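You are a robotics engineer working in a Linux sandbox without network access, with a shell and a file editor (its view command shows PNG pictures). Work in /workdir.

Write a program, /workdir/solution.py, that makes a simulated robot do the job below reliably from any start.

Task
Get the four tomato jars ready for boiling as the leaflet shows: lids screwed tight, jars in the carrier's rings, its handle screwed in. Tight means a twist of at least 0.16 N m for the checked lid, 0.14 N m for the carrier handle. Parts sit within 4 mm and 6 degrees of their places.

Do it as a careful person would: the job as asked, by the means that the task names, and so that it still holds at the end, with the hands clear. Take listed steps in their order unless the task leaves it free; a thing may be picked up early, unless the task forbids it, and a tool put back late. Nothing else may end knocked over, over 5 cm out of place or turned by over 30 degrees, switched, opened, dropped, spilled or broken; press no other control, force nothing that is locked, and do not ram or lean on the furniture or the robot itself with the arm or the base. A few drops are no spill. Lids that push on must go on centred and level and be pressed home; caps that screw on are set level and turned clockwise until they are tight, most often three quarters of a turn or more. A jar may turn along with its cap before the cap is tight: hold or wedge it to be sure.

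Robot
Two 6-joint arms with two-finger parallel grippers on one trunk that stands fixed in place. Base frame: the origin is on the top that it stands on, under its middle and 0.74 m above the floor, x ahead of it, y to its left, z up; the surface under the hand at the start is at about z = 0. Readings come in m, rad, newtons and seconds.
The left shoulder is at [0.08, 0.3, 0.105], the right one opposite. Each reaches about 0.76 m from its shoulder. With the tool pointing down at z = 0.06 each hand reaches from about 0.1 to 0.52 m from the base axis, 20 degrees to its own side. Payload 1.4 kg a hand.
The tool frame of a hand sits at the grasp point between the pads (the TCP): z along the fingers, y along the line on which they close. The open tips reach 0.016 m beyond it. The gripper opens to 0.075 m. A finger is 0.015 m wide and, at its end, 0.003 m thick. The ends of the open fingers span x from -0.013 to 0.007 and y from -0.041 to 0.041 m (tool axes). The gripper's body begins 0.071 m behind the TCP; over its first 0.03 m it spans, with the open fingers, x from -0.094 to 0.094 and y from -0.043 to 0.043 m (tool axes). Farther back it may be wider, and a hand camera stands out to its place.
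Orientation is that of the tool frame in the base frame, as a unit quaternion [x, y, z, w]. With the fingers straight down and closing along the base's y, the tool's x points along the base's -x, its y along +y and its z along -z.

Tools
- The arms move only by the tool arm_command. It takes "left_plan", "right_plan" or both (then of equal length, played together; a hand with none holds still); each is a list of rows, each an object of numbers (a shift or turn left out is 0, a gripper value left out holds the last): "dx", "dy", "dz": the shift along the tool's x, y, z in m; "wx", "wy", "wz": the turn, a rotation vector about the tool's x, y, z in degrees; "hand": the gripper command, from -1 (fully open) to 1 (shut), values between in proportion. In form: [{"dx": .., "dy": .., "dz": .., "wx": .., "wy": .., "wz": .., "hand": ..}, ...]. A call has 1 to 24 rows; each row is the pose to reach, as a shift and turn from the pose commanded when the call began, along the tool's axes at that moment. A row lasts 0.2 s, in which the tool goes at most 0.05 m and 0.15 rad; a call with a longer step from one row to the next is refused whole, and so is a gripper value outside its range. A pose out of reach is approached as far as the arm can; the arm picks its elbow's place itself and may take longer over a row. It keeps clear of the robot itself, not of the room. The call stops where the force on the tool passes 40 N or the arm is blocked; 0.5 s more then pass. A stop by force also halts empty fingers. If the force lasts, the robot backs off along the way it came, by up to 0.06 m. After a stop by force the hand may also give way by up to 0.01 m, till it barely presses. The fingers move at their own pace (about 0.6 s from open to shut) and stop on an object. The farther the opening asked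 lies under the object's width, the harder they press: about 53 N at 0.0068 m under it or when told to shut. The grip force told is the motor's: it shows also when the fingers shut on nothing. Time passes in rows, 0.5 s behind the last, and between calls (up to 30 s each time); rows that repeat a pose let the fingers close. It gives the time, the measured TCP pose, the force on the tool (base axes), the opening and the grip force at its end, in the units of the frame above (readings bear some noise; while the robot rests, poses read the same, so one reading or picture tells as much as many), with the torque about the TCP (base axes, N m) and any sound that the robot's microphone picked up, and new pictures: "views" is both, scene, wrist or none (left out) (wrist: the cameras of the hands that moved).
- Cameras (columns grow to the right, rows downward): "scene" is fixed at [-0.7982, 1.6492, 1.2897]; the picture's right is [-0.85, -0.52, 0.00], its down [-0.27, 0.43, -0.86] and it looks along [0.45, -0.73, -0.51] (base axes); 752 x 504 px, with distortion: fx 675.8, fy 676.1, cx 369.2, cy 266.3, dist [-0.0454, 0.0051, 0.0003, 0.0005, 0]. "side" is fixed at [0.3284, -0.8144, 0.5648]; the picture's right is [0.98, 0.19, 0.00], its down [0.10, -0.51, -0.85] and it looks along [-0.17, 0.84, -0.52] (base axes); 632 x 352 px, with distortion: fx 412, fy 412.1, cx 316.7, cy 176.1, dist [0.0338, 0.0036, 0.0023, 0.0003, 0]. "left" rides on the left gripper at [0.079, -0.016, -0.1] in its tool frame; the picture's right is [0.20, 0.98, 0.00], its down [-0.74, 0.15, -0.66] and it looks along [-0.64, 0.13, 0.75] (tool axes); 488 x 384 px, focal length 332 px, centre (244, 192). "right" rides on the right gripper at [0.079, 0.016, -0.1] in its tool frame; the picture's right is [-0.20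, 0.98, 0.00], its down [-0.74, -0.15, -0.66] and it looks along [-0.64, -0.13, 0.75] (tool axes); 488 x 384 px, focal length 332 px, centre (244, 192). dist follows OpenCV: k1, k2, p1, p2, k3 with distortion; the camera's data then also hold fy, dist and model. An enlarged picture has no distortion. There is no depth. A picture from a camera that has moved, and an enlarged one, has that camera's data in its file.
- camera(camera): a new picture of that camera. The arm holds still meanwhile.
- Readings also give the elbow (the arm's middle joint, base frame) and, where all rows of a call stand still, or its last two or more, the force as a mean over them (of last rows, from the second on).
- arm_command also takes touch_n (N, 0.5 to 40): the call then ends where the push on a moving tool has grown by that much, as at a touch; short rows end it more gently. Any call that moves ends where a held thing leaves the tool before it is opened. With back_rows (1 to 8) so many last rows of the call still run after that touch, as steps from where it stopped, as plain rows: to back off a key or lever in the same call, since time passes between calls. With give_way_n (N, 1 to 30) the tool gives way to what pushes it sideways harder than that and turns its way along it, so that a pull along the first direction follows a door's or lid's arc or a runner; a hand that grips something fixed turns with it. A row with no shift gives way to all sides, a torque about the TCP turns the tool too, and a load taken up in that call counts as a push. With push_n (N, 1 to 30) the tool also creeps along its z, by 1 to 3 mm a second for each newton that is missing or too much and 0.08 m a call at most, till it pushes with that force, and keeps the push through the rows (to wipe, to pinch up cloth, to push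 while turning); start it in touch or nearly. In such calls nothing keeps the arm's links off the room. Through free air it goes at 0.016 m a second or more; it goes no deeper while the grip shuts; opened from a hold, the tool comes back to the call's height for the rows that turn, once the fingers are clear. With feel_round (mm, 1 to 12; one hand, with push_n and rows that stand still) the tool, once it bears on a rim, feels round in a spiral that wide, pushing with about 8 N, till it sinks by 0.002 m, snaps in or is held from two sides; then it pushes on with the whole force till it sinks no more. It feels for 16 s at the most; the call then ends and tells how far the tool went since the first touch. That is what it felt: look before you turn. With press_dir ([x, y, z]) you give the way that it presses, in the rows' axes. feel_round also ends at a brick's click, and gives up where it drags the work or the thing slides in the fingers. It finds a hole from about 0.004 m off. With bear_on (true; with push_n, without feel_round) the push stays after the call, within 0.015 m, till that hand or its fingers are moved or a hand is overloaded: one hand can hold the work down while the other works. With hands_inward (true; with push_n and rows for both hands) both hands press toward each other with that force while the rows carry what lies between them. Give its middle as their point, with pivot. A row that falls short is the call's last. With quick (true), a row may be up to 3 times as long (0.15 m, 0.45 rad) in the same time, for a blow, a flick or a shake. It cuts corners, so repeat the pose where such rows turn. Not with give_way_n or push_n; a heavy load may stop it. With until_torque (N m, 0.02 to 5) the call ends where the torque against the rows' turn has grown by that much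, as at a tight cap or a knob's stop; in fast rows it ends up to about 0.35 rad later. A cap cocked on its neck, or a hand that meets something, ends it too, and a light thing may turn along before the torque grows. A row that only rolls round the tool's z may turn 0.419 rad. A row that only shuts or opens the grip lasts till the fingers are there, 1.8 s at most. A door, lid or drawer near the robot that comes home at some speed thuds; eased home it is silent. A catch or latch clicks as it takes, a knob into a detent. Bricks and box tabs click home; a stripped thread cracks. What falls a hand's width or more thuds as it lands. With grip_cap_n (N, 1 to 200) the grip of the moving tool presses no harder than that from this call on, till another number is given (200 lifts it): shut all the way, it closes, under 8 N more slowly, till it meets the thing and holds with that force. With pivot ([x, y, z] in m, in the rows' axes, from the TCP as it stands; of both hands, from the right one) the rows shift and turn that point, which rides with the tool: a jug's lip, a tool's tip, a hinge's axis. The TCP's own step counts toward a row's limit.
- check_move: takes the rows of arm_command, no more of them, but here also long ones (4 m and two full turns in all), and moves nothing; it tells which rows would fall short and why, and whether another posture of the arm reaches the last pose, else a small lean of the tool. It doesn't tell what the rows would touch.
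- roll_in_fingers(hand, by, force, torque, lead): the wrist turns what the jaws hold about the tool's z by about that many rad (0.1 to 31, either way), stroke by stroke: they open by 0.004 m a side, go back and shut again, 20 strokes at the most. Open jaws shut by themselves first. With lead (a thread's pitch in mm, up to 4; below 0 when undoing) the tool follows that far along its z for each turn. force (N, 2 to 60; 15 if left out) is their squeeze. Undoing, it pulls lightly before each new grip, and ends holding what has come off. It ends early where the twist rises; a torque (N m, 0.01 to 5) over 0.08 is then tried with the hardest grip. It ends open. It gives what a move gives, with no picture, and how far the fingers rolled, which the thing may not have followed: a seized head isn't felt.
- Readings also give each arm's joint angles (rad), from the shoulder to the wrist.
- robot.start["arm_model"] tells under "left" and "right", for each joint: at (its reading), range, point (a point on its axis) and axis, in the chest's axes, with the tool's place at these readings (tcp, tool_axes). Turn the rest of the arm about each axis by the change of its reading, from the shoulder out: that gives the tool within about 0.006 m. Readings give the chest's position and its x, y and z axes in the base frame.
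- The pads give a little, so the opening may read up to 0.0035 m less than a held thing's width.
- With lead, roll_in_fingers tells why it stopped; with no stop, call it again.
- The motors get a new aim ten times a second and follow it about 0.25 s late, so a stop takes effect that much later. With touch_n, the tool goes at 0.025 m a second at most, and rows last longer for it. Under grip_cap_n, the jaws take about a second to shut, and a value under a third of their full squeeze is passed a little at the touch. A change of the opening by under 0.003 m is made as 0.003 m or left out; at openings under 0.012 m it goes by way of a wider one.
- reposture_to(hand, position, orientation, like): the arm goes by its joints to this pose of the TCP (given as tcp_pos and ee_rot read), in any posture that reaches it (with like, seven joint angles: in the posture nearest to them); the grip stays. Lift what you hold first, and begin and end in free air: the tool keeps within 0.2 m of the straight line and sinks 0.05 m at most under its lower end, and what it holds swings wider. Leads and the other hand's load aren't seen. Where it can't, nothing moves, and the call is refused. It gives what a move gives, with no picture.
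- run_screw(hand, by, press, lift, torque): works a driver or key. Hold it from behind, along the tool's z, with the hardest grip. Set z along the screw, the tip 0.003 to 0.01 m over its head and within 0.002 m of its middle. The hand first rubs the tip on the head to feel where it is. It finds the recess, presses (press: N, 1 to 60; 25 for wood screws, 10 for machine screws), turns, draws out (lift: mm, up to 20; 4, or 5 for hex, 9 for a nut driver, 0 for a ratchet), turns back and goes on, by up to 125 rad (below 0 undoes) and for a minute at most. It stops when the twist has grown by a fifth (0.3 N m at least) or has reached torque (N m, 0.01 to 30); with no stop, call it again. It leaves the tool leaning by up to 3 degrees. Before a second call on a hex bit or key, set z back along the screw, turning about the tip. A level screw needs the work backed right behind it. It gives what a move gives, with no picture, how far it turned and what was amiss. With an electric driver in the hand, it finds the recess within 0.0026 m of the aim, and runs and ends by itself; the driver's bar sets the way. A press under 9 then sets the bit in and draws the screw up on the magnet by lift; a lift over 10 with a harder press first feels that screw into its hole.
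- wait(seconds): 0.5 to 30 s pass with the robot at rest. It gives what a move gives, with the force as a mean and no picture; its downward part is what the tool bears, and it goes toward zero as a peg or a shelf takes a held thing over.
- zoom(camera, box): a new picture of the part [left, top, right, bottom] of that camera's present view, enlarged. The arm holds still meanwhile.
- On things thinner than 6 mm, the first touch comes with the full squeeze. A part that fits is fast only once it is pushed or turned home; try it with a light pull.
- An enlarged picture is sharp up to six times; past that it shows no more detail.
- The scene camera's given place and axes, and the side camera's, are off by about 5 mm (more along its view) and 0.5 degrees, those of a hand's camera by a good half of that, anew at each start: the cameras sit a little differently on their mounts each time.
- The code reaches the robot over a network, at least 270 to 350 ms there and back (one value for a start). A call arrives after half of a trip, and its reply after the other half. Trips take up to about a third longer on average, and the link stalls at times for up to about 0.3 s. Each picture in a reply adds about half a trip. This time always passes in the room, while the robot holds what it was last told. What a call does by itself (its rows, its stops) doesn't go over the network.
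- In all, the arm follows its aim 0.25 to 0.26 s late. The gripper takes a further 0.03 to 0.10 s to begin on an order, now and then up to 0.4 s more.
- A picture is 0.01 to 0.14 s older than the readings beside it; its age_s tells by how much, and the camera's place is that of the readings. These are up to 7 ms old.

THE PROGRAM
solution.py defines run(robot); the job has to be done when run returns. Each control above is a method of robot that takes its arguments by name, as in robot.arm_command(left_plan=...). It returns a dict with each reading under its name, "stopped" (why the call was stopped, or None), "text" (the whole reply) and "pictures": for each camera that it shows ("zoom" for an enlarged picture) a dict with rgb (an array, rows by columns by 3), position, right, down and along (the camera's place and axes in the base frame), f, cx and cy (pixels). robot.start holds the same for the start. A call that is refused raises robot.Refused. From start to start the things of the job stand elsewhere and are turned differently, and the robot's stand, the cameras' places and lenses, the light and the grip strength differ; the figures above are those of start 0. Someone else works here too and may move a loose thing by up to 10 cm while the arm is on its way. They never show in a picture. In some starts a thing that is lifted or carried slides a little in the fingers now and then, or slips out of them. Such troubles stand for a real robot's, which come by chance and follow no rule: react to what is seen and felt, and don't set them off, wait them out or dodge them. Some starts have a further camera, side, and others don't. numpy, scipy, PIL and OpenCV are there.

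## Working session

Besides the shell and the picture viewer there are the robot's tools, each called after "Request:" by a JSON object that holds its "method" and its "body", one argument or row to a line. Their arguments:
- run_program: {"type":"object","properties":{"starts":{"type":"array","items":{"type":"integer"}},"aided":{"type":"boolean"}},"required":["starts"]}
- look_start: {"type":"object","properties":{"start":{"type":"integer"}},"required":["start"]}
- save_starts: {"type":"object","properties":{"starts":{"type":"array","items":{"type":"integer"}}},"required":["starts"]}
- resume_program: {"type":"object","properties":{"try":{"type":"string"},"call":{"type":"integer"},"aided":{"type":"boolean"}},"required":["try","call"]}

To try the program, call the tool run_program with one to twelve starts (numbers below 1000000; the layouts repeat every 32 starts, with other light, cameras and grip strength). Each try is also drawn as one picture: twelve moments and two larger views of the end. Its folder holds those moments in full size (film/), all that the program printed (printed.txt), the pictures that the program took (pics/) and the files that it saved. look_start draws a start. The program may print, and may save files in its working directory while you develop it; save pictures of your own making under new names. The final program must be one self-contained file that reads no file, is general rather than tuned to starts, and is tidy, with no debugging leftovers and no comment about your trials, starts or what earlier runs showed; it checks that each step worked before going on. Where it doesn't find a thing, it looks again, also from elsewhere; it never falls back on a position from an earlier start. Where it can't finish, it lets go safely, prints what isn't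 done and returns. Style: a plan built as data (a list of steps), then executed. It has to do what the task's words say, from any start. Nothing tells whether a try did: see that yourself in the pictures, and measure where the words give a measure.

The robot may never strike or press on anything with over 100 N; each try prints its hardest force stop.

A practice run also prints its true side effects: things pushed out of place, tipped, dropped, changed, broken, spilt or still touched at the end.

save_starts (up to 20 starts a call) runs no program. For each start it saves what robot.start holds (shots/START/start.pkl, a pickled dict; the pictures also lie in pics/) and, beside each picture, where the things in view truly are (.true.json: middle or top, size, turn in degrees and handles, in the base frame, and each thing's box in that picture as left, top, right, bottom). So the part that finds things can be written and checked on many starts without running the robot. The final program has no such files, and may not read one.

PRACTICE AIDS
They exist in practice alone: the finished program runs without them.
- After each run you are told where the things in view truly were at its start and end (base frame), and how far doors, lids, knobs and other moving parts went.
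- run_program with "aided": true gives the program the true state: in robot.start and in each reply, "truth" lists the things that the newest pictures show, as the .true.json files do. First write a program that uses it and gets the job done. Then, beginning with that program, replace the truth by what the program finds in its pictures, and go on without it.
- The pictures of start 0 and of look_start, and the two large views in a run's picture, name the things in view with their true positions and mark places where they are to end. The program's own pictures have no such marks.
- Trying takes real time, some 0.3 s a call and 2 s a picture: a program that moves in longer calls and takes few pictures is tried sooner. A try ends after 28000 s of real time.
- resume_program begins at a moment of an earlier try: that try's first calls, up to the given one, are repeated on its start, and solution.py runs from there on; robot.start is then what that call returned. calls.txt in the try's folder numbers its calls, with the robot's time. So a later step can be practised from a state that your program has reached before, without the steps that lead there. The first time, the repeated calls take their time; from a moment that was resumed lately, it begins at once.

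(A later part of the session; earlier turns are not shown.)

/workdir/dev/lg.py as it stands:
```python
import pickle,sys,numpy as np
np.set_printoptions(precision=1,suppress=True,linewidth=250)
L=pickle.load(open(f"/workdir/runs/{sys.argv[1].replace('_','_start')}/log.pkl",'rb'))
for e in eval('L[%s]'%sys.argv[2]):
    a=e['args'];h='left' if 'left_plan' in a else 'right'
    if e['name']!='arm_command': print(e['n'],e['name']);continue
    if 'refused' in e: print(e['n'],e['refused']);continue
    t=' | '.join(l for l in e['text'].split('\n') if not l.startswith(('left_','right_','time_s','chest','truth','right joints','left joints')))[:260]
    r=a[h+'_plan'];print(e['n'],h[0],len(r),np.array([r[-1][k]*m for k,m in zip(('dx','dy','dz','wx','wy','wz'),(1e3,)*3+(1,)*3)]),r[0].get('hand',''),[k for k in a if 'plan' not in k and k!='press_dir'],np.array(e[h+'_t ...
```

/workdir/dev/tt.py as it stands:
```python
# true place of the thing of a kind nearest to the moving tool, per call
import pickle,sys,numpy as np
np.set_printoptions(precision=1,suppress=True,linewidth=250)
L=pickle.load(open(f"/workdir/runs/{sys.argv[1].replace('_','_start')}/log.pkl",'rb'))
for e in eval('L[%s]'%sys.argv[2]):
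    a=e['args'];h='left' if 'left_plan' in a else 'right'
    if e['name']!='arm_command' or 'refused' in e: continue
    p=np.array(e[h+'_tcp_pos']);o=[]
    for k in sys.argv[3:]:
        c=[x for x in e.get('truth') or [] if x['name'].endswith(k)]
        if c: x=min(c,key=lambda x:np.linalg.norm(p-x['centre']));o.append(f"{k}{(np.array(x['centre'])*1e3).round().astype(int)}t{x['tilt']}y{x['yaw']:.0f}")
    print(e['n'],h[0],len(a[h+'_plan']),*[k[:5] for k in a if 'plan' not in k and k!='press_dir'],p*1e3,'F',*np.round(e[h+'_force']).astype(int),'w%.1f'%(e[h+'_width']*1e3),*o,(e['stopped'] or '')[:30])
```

```bash
cd /workdir && for d in runs/037_start* runs/035_start*; do echo $d $(grep -c " socket " $d/notes.txt) $(grep " plan handle" $d/notes.txt | tail -1 | awk '{print $(NF-2),$(NF-1)}'); done
```

```text
runs/037_start33 4 right 5
runs/037_start34 3 right 5
runs/037_start35 2 right 4
runs/037_start39 3 right 7
runs/037_start40 23 right 4
runs/037_start45 8 right 7
runs/037_start48 3 right 5
runs/037_start51 7 right 4
runs/037_start52 2 right 4
runs/037_start56 3 right 6
runs/037_start61 8 right 7
runs/037_start63 3 right 5
runs/035_start1 0
runs/035_start11 0
runs/035_start15 0
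runs/035_start17 0
runs/035_start18 0
runs/035_start22 0
runs/035_start23 0
runs/035_start24 0
runs/035_start26 0
runs/035_start3 0
runs/035_start5 0
runs/035_start8 0
```

```bash
cd /workdir && grep -h "TROUBLE" runs/03[0-7]_start*/notes.txt | sed 's/^.*TROUBLE//; s/[0-9]//' | sort | uniq -c | sort -rn | head -40; grep "slipped" runs/0*/notes.txt | cut -c1-160
```

```text
     28  trials no luck
     14  set lid  on its jar the lid does not sit in its place
      5  set lid  on its jar did not find a loose lid
      4  stand jar  in its ring the jar slipped out of the fingers
      2  trials the lid is no longer where it was
      2  stand jar  in its ring the jar was stopped on its way down
      2  stand jar  in its ring the carrier is no longer where it was
      2  stand jar  in its ring found no way to bring the jar to its place
      2  set lid  on its jar the jar is no longer where it was
      2  put the handle down the handle did not come to rest where it should
      1  tighten lid  the fingers did not close on the lid as they should
      1  stand jar  in its ring the jar is no longer where it was
      1  set the handle on its stud the handle did not find its stud
      1  set the handle on its stud the handle did not come to rest where it should
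      1  set lid  on its jar the lid is no longer where it was
      1  set lid  on its jar the lid did not go into its place
      1  set lid  on its jar the fingers met something on their way to the lid
runs/015_start14/notes.txt: 499.6 c245 v94 TROUBLE stand jar 2 in its ring the jar slipped out of the fingers
runs/015_start14/notes.txt:1009.3 c493 v177 TROUBLE stand jar 4 in its ring the jar slipped out of the fingers
runs/015_start22/notes.txt: 393.3 c200 v65 TROUBLE stand jar 4 in its ring the jar slipped out of the fingers
runs/023_start17/notes.txt: 896.0 c428 v104 TROUBLE tighten lid 2 the jar slipped out of the fingers that held it still
runs/025_start22/notes.txt: 440.6 c208 v84 TROUBLE stand jar 1 in its ring the jar slipped out of the fingers
runs/034_start13/notes.txt: 491.0 c237 v99 TROUBLE stand jar 2 in its ring the jar slipped out of the fingers
runs/034_start19/notes.txt: 262.7 c119 v49 TROUBLE stand jar 1 in its ring the jar slipped out of the fingers
runs/034_start31/notes.txt: 670.8 c268 v96 TROUBLE stand jar 2 in its ring the jar slipped out of the fingers
runs/037_start56/notes.txt: 292.1 c144 v58 TROUBLE stand jar 2 in its ring the jar slipped out of the fingers
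```

```bash
cd /workdir && grep -B12 -A4 "TROUBLE" runs/037_start63/notes.txt | cut -c1-210; grep -B22 -A2 "TROUBLE" runs/037_start39/notes.txt | grep -v checks| cut -c1-210
```

```text
 182.5 c94 v42 ring [-0.1 -0.5  0. ] 27.9
 204.9 c98 v44 inspect jar[386 190  53] t0 h-164 err[ 0.4 -0.2  1.7] tt0 ty2 2 1 0.37
 207.7 c100 v45 inspect jar[386 190  52] t0 h-163 err[0.4 0.1 1.4] tt0 ty2 3 1 0.27
 212.6 c102 v46 inspect jar[386 190  52] t0 h173 err[ 0.2 -0.1  1.5] tt0 ty2 4 2 0.4
 212.6 c102 v46 plan jar[386 190  52] t0 h173 err[ 0.2 -0.1  1.5] tt0 ty2 0.49 left 2 None
 221.8 c105 v47 last look jar[387 188  53] t1 h151 err[ 0.8 -1.8  2.3] tt0 ty2 True
 230.7 c111 v47 at grip l[389.1 190.1  68. ] F[-2.3  2.1 -1.4] M0.03 w72.0 g0 off[ 0.7 -0.5  0.2] 0.3deg
 231.9 c112 v47 closed l[389.2 189.   68.5] F[-1.3  2.7 -0.3] M0.02 w55.1 g47
 236.7 c115 v48 in hand jar[416 -17  96] t1 h18 err[ 0.6 -1.   0. ] tt1 ty-28 True [-0.6  0.  -1.   0.  -0.1  0. ]
 238.2 c117 v49 under [80.1  0.7  0. ] 9.9
 250.3 c121 v50 ring [0.3 0.6 0. ] 22.8
 258.0 c124 v51 in hand jar[447  55 119] t3 h154 err[-0.2 -4.  -0.5] tt3 ty-12 True [ 0.   0.  -0.1  0.   0.   0. ]
 261.5 c127 v51 TROUBLE stand jar 1 in its ring the jar was stopped on its way down
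 266.5 c130 v52 in hand jar[396 264 143] t2 h60 err[ 1.7 -0.4  1.2] tt2 ty14 True [-0.1  0.   0.2  0.  -0.   0. ]
 278.3 c140 v52 hover l[396.7 274.1  81.8] F[-0.2 -0.6 -1.8] M0.00 w55.1 g46 off[ 1.1 -0.2  0.6] 0.3deg
 285.5 c142 v52 down l[397.4 275.1  68. ] F[ 0.  -3.   2.7] M0.00 w55.1 g46 off[1.9 0.8 0.8] 0.4deg True jar[396 264 143] t2 h60 err[-0.3 -9.4 92.2] tt1 ty16
 381.6 c195 v74 carrier [-0.7  0.2  0. ]
--
1033.1 c482 v140 at grip l[414.1  -1.9  89.6] F[ 3.1 -0.7  0.3] M-0.06 w63.0 g0 off[-0.5 -0.2 -0.8] 0.3deg
1034.9 c483 v140 closed l[414.9  -1.1  89.4] F[ 0.6 -0.1 -0.4] M-0.03 w51.5 g50
1041.0 c485 v140 stroke l[419.9  -2.4  88.4] F[3.3 0.7 3.2] M-0.06 w51.1 g50 16 stopped in row 11 (left hand): the torque grew by the amount
1045.3 c488 v140 closed l[413.8   0.1  89.9] F[-3.2  2.  -0.3] M-0.09 w50.8 g50
1050.8 c490 v140 stroke l[418.8   3.5  89. ] F[3.8 0.4 4.1] M0.29 w48.2 g48 11 stopped in row 8 (left hand): the torque grew by the amount 
1056.1 c494 v140 closed l[415.3  -0.5  89.9] F[-1.8  2.4 -0.2] M-0.18 w50.0 g48
1061.1 c496 v140 stroke l[419.4   3.6  89. ] F[3.9 0.1 2.8] M0.09 w47.9 g30 11 stopped in row 8 (left hand): the torque grew by the amount 
1067.8 c501 v140 closed l[415.3  -0.6  91.7] F[-0.2  0.5  0.1] M-0.17 w49.7 g48
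1073.8 c503 v140 stroke l[420.1   6.8  83.3] F[ 4.4 -0.2  1.9] M-0.03 w42.5 g2 15 stopped in row 10 (left hand): the held thing left the tool;
1079.0 c507 v140 closed l[415.   -1.1  90.2] F[ 3.6 -0.4  1.1] M-0.21 w49.0 g47
1084.0 c509 v140 stroke l[419.1   2.8  87.8] F[3.  0.3 3. ] M0.04 w47.2 g25 9 stopped in row 7 (left hand): the torque grew by the amount 
1090.9 c514 v140 closed l[414.8  -0.6  90.6] F[-1.   2.6 -0.4] M-0.16 w48.2 g30
1092.1 c515 v140 TROUBLE tighten lid 1 the fingers did not close on the lid as they should
1189.4 c569 v162 carrier [-2.2 -2.5  6. ]
1189.4 c569 v162 found lid[ 389 -287   14] t2 h152 err[ 1.4  0.1 -2.1] tt0 ty-107 0.81
1189.4 c569 v162 found lid[ 444 -125   16] t19 h77 err[0.7 0.6 1.4] tt20 ty-56 0.74
1189.4 c569 v162 found lid[ 233 -279   14] t0 h27 err[ 1.1 -0.3 -1.5] tt0 ty55 0.63
 971.4 c459 v124 in hand lid[ 284 -185   97] t2 h36 err[ 0.3  0.4 -1.2] tt2 ty-81 True [ 0.1  0.   0.1  0.  -2.   0. ]
 971.4 c459 v124 down r[ 284.2 -183.6  108.2] F[-0.9  1.   9.9] M0.07 w52.2 g41 off[5.5 0.6 5.6] 1.7deg lid[ 284 -185   97] t2 h36 err[ 0.3  0.4 -1.2] tt2 ty-81 1.12
 978.2 c465 v124 hover r[ 274.6 -182.4  111.4] F[1.2 1.1 1.1] M-0.01 w52.2 g41 off[ 0.  -0.4  2. ] 0.3deg
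 985.4 c468 v125 in hand lid[ 280 -183   97] t1 h50 err[ 0.   0.9 -1. ] tt2 ty-81 True [ 0.   0.   0.2  0.  -1.3  0. ]
 985.4 c468 v125 down r[ 279.7 -182.1  108.4] F[-0.2 -0.4  3.8] M-0.04 w52.2 g42 off[ 5.1 -0.1  6. ] 1.9deg lid[ 280 -183   97] t1 h50 err[ 0.   0.9 -1. ] tt2 ty-81 1.08
 993.2 c475 v125 hover r[ 276.7 -186.   109.9] F[-0.4 -2.2 -1.4] M0.05 w52.2 g42 off[-0.1  0.4  0.7] 0.2deg
 996.8 c477 v126 in hand lid[ 282 -187   97] t2 h86 err[-0.4  0.5 -0.7] tt2 ty-82 True [ 0.1  0.  -0.1  0.  -0.4  0. ]
 996.8 c477 v126 down r[ 281.2 -186.2  108.5] F[-0.2 -0.6 10.1] M0.10 w52.2 g41 off[4.3 0.1 6.2] 1.7deg lid[ 282 -187   97] t2 h86 err[-0.4  0.5 -0.7] tt2 ty-82 1.2
1003.6 c483 v126 hover r[ 273.5 -185.6  111.5] F[2.2 2.1 0.9] M0.05 w52.2 g42 off[-0.4 -0.2  2.2] 0.3deg
1010.8 c486 v127 in hand lid[ 279 -187   98] t2 h87 err[ 0.5 -0.1 -0.4] tt2 ty-81 True [ 0.1  0.  -0.   0.  -0.7  0. ]
1010.8 c486 v127 down r[ 278.9 -185.7  108.8] F[-1.8 -0.7  5.3] M0.03 w52.2 g41 off[ 5.  -0.4  6.5] 1.8deg lid[ 279 -187   98] t2 h87 err[ 0.5 -0.1 -0.4] tt2 ty-81 1.23
1018.6 c493 v127 hover r[ 277.2 -188.4  110.6] F[ 0.3  0.3 -0.5] M-0.01 w52.2 g42 off[0.4 0.4 1.3] 0.3deg
1022.2 c495 v128 in hand lid[ 282 -189   97] t1 h93 err[-0.   0.6 -0.6] tt2 ty-81 True [-0.   0.   0.   0.  -0.1  0. ]
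1022.2 c495 v128 down r[ 281.4 -187.9  108.7] F[-0.9 -0.1  6. ] M0.03 w52.2 g41 off[4.6 0.9 6.4] 1.5deg lid[ 282 -189   97] t1 h93 err[-0.   0.6 -0.6] tt2 ty-81 1.16
1030.0 c502 v128 hover r[ 274.5 -188.   110.6] F[1.4 2.6 1.3] M0.00 w52.2 g42 off[0.2 0.3 1.3] 0.3deg
1033.6 c504 v129 in hand lid[ 278 -190   97] t1 h92 err[ 0.   1.  -0.5] tt2 ty-82 True [ 0.   0.   0.   0.  -0.1  0. ]
1033.6 c504 v129 down r[ 277.5 -188.7  108.7] F[-0.3  0.6  6.1] M0.00 w52.2 g42 off[ 3.2 -0.4  6.4] 1.3deg lid[ 278 -190   97] t1 h92 err[ 0.   1.  -0.5] tt2 ty-82 1.19
1035.3 c505 v129 TROUBLE set lid 2 on its jar the lid did not go into its place
1046.3 c509 v130 in hand lid[ 169 -176  134] t2 h171 err[0.3 0.6 0.2] tt2 ty62 True [ 0.1  0.  -0.3  0.  -0.3  0. ]
```

```bash
cd /workdir/dev && python3 lg.py 037_63 123:128 | cut -c1-420; python3 tt.py 037_63 123:128 jar carrier; awk '$1>900 && $1<975' ../runs/037_start39/notes.txt | grep -v checks | cut -c1-200; python3 tt.py 037_39 446:470 lid jar
```

```text
123 l 5 [-135.    34.1   39.3    2.    -0.5   32.8]  [] [445.3  58.4 137. ] [0.7, 9.9, -2.0] -0.17 0.0551 left hand out of reach, approached as far as the arm can: row 3 (row 3: the arm would meet the other arm; short by 0.023 m and 0.087 rad)
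124 camera
125 l 2 [-67.7  41.1 -12.1  -1.4  -1.6  16.3]  [] [445.3  58.5 137. ] [0.6, 10.0, -2.6] -0.19 0.0551 left hand out of reach, approached as far as the arm can: row 1 (row 1: the arm would meet the other arm; short by 0.04 m and 0.14 rad)
126 l 2 [-67.8  41.1 -12.2  -1.4  -1.6  16.3]  [] [445.3  58.4 137. ] [-0.6, 10.4, -3.4] -0.14 0.0551 left hand out of reach, approached as far as the arm can: row 1 (row 1: the arm would meet the other arm; short by 0.04 m and 0.14 rad)
127 l 8 [-74.6  35.5  21.2  -0.5  -1.8  16.5]  [] [445.3  58.4 137. ] [0.6, 10.1, -2.0] -0.1 0.0551 left hand out of reach, approached as far as the arm can: row 1 (row 1: the arm would meet the other arm; short by 0.011 m and 0.035 rad)
123 l 5 [445.3  58.4 137. ] F 1 10 -2 w55.1 jar[447  59 119]t3y-12 carrier[375  21  16]t0y93 
125 l 2 [445.3  58.5 137. ] F 1 10 -3 w55.1 jar[447  59 119]t3y-12 carrier[375  21  16]t0y93 
126 l 2 [445.3  58.4 137. ] F -1 10 -3 w55.1 jar[447  59 119]t3y-12 carrier[375  21  16]t0y93 
127 l 8 [445.3  58.4 137. ] F 1 10 -2 w55.1 jar[447  59 119]t3y-12 carrier[375  21  16]t0y93 
 904.6 c417 v117 last look lid[ 161 -278   12] t15 h135 err[ 0.8  0.8 -1.1] tt15 ty122 False
 911.1 c421 v119 inspect lid[ 161 -278   11] t15 h118 err[ 0.8  1.  -2.1] tt15 ty122 2 2 0.8
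 911.1 c421 v119 plan lid[ 161 -278   11] t15 h118 err[ 0.8  1.  -2.1] tt15 ty122 1.12 right 2 None
 915.8 c423 v120 last look lid[ 161 -278   11] t15 h118 err[ 0.8  1.  -2.1] tt15 ty122 False
 922.5 c428 v120 at grip r[ 158.9 -274.2   24.2] F[-1.3 -2.  -2.1] M0.06 w69.9 g0 off[ 0.7  0.2 -0.3] 0.3deg
 923.7 c429 v120 closed r[ 158.8 -274.3   24.3] F[-0.8 -0.5 -0.5] M0.00 w52.2 g41
 931.5 c432 v121 in hand lid[ 277 -183  164] t4 h22 err[ 1.1 -0.5 -0.6] tt4 ty-81 True [-0.4  0.   2.2  0.  -1.9  0. ]
 931.5 c432 v121 base jar[ 278 -183   50] t0 h0 err[-0.3 -2.5  0. ] tt0 ty116 False
 939.9 c439 v121 hover r[ 277.5 -182.1  110.5] F[0.3 1.2 1.4] M-0.06 w52.2 g41 off[0.2 0.1 0.8] 0.1deg
 943.5 c441 v122 in hand lid[ 280 -182   98] t3 h61 err[ 0.9 -0.   0.1] tt3 ty-81 True [-0.1  0.   0.1  0.   0.   0. ]
 943.5 c441 v122 down r[ 279.6 -181.3  109.4] F[-2.5 -1.7  2.1] M0.01 w52.2 g41 off[2.2 1.  6.7] 0.8deg lid[ 280 -182   98] t3 h61 err[ 0.9 -0.   0.1] tt3 ty-81 1.42
 950.2 c447 v122 hover r[ 276.7 -184.   111.1] F[1.  1.3 1.2] M0.01 w52.2 g41 off[-0.1  0.2  1.5] 0.3deg
 957.4 c450 v123 in hand lid[ 281 -183   97] t2 h54 err[-0.1  0.1 -0.9] tt2 ty-81 True [ 0.   0.   0.   0.  -0.6  0. ]
 957.4 c450 v123 down r[ 281.1 -182.2  108.7] F[-1.9 -1.1  6.4] M0.01 w52.2 g41 off[4.3 2.  6.1] 1.4deg lid[ 281 -183   97] t2 h54 err[-0.1  0.1 -0.9] tt2 ty-81 1.19
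 964.2 c456 v123 hover r[ 278.6 -184.   111.8] F[ 0.3 -0.1  1.8] M-0.03 w52.2 g41 off[-0.1  0.2  2.2] 0.2deg
 971.4 c459 v124 in hand lid[ 284 -185   97] t2 h36 err[ 0.3  0.4 -1.2] tt2 ty-81 True [ 0.1  0.   0.1  0.  -2.   0. ]
 971.4 c459 v124 down r[ 284.2 -183.6  108.2] F[-0.9  1.   9.9] M0.07 w52.2 g41 off[5.5 0.6 5.6] 1.7deg lid[ 284 -185   97] t2 h36 err[ 0.3  0.4 -1.2] tt2 ty-81 1.12
446 r 1 [ 267.3 -151.   130.4] F 1 1 0 w52.2 lid[ 275 -185  101]t4y-81 jar[ 278 -180   50]t0y116 
447 r 1 [ 268.  -151.1  129.3] F 1 1 1 w52.2 lid[ 275 -184   99]t4y-81 jar[ 278 -180   50]t0y116 
448 r 14 push_ [ 271.8 -149.   127.9] F 0 1 6 w52.2 lid[ 281 -183   98]t2y-81 jar[ 279 -179   50]t1y114 
449 r 14 push_ [ 272.1 -149.5  127.7] F -2 -1 6 w52.2 lid[ 281 -183   98]t2y-81 jar[ 279 -179   50]t0y114 
451 r 2 [ 270.  -150.2  138.8] F 0 0 -2 w52.2 lid[ 278 -184  109]t3y-81 jar[ 279 -179   50]t0y114 
452 r 1 [ 268.5 -151.   136.4] F 1 2 1 w52.2 lid[ 276 -184  107]t4y-81 jar[ 279 -179   50]t0y114 
453 r 1 [ 267.7 -151.8  133.9] F 0 -2 -1 w52.2 lid[ 276 -186  104]t4y-81 jar[ 279 -179   50]t0y114 
454 r 1 [ 270.1 -151.2  133.5] F -1 -2 -3 w52.2 lid[ 278 -184  104]t3y-81 jar[ 279 -179   50]t0y114 
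455 r 1 [ 269.8 -151.9  131.7] F 1 2 1 w52.2 lid[ 278 -185  102]t3y-81 jar[ 279 -179   50]t0y114 
456 r 1 [ 269.7 -151.2  130. ] F 0 0 2 w52.2 lid[ 278 -185  100]t3y-81 jar[ 279 -179   50]t0y114 
457 r 14 push_ [ 273.8 -151.   127.8] F -1 1 8 w52.2 lid[ 283 -184   98]t3y-81 jar[ 279 -178   50]t0y111 
458 r 14 push_ [ 274.9 -151.   127.1] F -1 1 10 w52.2 lid[ 284 -185   98]t2y-81 jar[ 279 -178   50]t0y111 
460 r 2 [ 273.  -150.4  136. ] F -2 -2 -3 w52.2 lid[ 281 -184  106]t3y-81 jar[ 279 -178   50]t0y111 
461 r 1 [ 262.9 -146.6  129.8] F 2 2 2 w52.2 lid[ 271 -182  101]t4y-81 jar[ 279 -178   50]t0y111 
462 r 1 [ 264.1 -148.7  133.6] F 0 1 -1 w52.2 lid[ 273 -184  105]t3y-81 jar[ 279 -178   50]t0y111 
463 r 1 [ 265.2 -149.   133.1] F 2 1 2 w52.2 lid[ 274 -184  104]t3y-81 jar[ 279 -178   50]t0y111 
464 r 1 [ 265.5 -148.9  130.4] F 2 2 2 w52.2 lid[ 274 -184  101]t3y-81 jar[ 279 -178   50]t0y111 
465 r 1 [ 265.5 -148.9  128.9] F 1 1 1 w52.2 lid[ 274 -184  100]t3y-81 jar[ 279 -178   50]t0y111 
466 r 14 push_ [ 269.2 -148.2  126.8] F -1 -1 3 w52.2 lid[ 279 -184   98]t2y-81 jar[ 279 -178   50]t0y111 
467 r 14 push_ [ 270.4 -149.   126.6] F 0 0 4 w52.2 lid[ 280 -184   98]t2y-81 jar[ 279 -178   50]t0y110 
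469 r 2 [ 267.9 -148.9  136.3] F 0 1 -3 w52.2 lid[ 276 -183  107]t2y-81 jar[ 279 -178   50]t0y110 
```

```bash
cd /workdir/dev && awk '$1>440' ../runs/034_start13/notes.txt | grep -v "found lid\|found handle" | cut -c1-190 | head -50; python3 tt.py 034_13 234:240 jar
```

```text
 446.8 c216 v92 down l[380.1  39.2  62.6] F[ 1.  -0.6  4.5] M-0.01 w54.8 g45 off[-1.8 -0.8  1.2] 0.5deg jar[378  37 142] t1 h131 err[-3.  -0.3 92.2] tt1 ty-173
 459.4 c222 v94 inspect jar[381  38  52] t0 h153 err[0.5 0.5 1.7] tt0 ty-173 2 1 0.36
 462.8 c224 v95 inspect jar[381  38  52] t0 h105 err[0.7 0.6 1.5] tt0 ty-173 3 2 0.51
 462.8 c224 v95 confirm jar[381  38  52] t0 h105 err[0.7 0.6 1.5] tt0 ty-173 True True [2.2 1.3 1.5]
 462.8 c224 v95 STEP stand jar 2 in its ring
 465.7 c226 v96 ring [-0.4  0.6  0. ] 20.9
 475.0 c230 v98 inspect jar[300 268  52] t0 h39 err[-0.5  0.1  1. ] tt0 ty147 2 2 0.69
 475.0 c230 v98 plan jar[300 268  52] t0 h39 err[-0.5  0.1  1. ] tt0 ty147 0.14 left 0 None
 479.7 c232 v99 last look jar[300 268  52] t0 h140 err[-0.  -0.1  1.2] tt0 ty147 True
 484.7 c234 v99 at grip l[297.4 265.7  65.6] F[2.8 1.3 0.9] M-0.02 w71.9 g0 off[-0.2 -0.3 -0.6] 0.1deg
 486.0 c235 v99 closed l[297.6 265.7  65.6] F[-2.1  0.1 -0.3] M-0.01 w55.4 g48
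 491.0 c237 v99 TROUBLE stand jar 2 in its ring the jar slipped out of the fingers
 580.3 c287 v121 carrier [-1.2 -0.9 -0.3]
 580.3 c287 v121 found jar[285 500  25] t90 h87 err[ 0.3  2.3 -1.7] tt90 ty-3 0.65
 595.6 c291 v123 inspect handle[ 472 -227   24] t83 h-142 err[0.9 0.1 3.9] tt83 ty-36 2 2 0.55
 607.0 c296 v125 inspect jar[489 235  32] t88 h87 err[ 1.3 -0.6  4.4] tt90 ty-1 2 2 0.5
 615.0 c299 v126 mouth jar[489 235  29] t93 h88 err[ 1.4 -0.6  1.2] tt90 ty-1 True [13.5  0. ]
 615.0 c299 v126 found jar[489 235  29] t93 h88 err[ 1.4 -0.6  1.2] tt90 ty-1 0.44
 701.0 c344 v147 found jar[252 355  49] t0 h-48 err[-0.2  0.5 -2.1] tt0 ty-163 0.67
 701.0 c344 v147 found jar[491 238  28] t84 h91 err[ 2.6  2.5 -0.5] tt90 ty-1 0.61
 719.4 c349 v149 inspect jar[285 500  26] t93 h86 err[ 0.4  1.9 -0.7] tt90 ty-3 2 2 0.58
 723.0 c351 v150 mouth jar[286 500  27] t93 h86 err[ 0.5  2.2 -0.3] tt90 ty-3 True [  0.  -13.9]
 723.0 c351 v150 found jar[286 500  27] t93 h86 err[ 0.5  2.2 -0.3] tt90 ty-3 0.31
 723.0 c351 v150 STEP stand jar 2 in its ring
 726.9 c353 v151 ring [-0.7 -1.   0. ] 19.2
 742.1 c358 v153 inspect jar[252 354  53] t0 h-166 err[-0.2  0.2  1.7] tt0 ty-163 2 2 0.74
 742.1 c358 v153 plan jar[252 354  53] t0 h-166 err[-0.2  0.2  1.7] tt0 ty-163 0.15 left 0 None
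 746.9 c360 v154 last look jar[252 354  53] t0 h177 err[-0.2  0.2  1.7] tt0 ty-163 True
 751.9 c362 v154 at grip l[249.3 353.   66.7] F[4.2 0.9 0.4] M-0.01 w71.9 g0 off[ 0.4 -0.5 -0. ] 0.2deg
 753.2 c363 v154 closed l[249.3 353.2  66.8] F[3.2 0.2 0.1] M-0.01 w55.4 g47
 758.4 c366 v155 in hand jar[402 113 120] t1 h-116 err[ 0.2  0.1 -0.1] tt0 ty-103 True [ 0.1  0.  -1.1  0.  -0.4  0. ]
 758.4 c367 v156 under [ 0.3  0.1 -0.3] 8.8
 758.4 c367 v156 offset 0.0
 763.6 c370 v156 hover l[400.4 110.   93.1] F[ 5.9 -2.9 -2. ] M0.04 w55.4 g47 off[ 0.4 -0.  -0.1] 0.2deg
 774.6 c373 v156 down l[399.9 110.3  65.4] F[1.8 0.1 4.4] M0.03 w55.4 g47 off[-0.1  0.2  0.3] 0.3deg jar[402 113 120] t1 h-116 err[ 2.2  0.1 69.9] tt0 ty-103
 784.4 c379 v158 inspect jar[401 113  51] t0 h-151 err[1.1 0.2 1.2] tt0 ty-103 2 2 0.75
 784.4 c379 v158 confirm jar[401 113  51] t0 h-151 err[1.1 0.2 1.2] tt0 ty-103 True True [0.4 0.5 1.2]
 784.4 c379 v158 STEP stand jar 3 in its ring
 787.4 c381 v159 ring [0.8 0.5 0. ] 13.9
 824.8 c385 v161 inspect jar[284 499  28] t91 h87 err[-0.9  0.9  1. ] tt90 ty-3 2 2 0.49
 824.8 c385 v161 plan jar[284 499  28] t91 h87 err[-0.9  0.9  1. ] tt90 ty-3 4.74 left 16 [195  96  28] [-500 -866    0]
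 854.9 c387 v162 last look jar[285 500  27] t91 h86 err[-0.3  1.9  0.1] tt90 ty-3 True
 863.3 c392 v162 at grip l[285.1 497.5  27.2] F[ 1.6  2.3 -0.8] M0.02 w71.9 g0 off[0.7 0.7 0. ] 0.4deg
 864.6 c393 v162 closed l[284.7 497.5  27.5] F[-3.4 -2.3 -0.1] M0.03 w54.8 g44
 874.8 c397 v163 in hand jar[197  96 156] t90 h-119 err[ 1.1 -0.4 -0.4] tt88 ty160 True [ 0.9  0.  -1.5  0.   0.2  0. ]
 881.5 c401 v163 hover l[195.8  96.3  43.4] F[-1.   1.7 -3.7] M0.03 w54.8 g44 off[ 0.3 -0.4  0.2] 0.1deg
 888.9 c403 v163 down l[196.   97.5  28.6] F[-1.  -1.7  4. ] M-0.03 w54.8 g44 off[ 0.6  0.7 -0.7] 0.1deg True jar[197  96 156] t90 h-119 err[  3.1  -1.4 127.6] tt89 ty157
 898.0 c409 v165 inspect jar[194  96  28] t92 h-120 err[-1.1 -0.3 -0.5] tt90 ty151 2 2 0.55
 898.0 c409 v165 plan jar[194  96  28] t92 h-120 err[-1.1 -0.3 -0.5] tt90 ty151 2.54 right 12 [145  21  41] [   0    0 1000]
 930.0 c413 v166 last look jar[194  95  28] t92 h-118 err[-0.8 -0.5  0.4] tt90 ty151 True
234 l 1 [297.9 266.6  64.6] F 3 1 1 w71.9 jar[300 268  51]t0y147 
235 l 1 [298.1 266.6  64.6] F -2 0 0 w55.4 jar[300 268  51]t0y147 
236 l 6 [299.2 266.7 151.7] F -2 0 -5 w55.4 jar[301 268 138]t0y147 
237 l 8 [398.  118.2 135.8] F -1 0 -1 w45.9 jar[379  35  50]t0y-175 stopped in row 8 (left hand): 
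238 l 1 [398.  118.1 135.8] F 1 0 0 w62.0 jar[379  35  50]t0y-175 
239 l 1 [398.  118.1 135.8] F 0 0 0 w62.0 jar[379  35  50]t0y-175 
```

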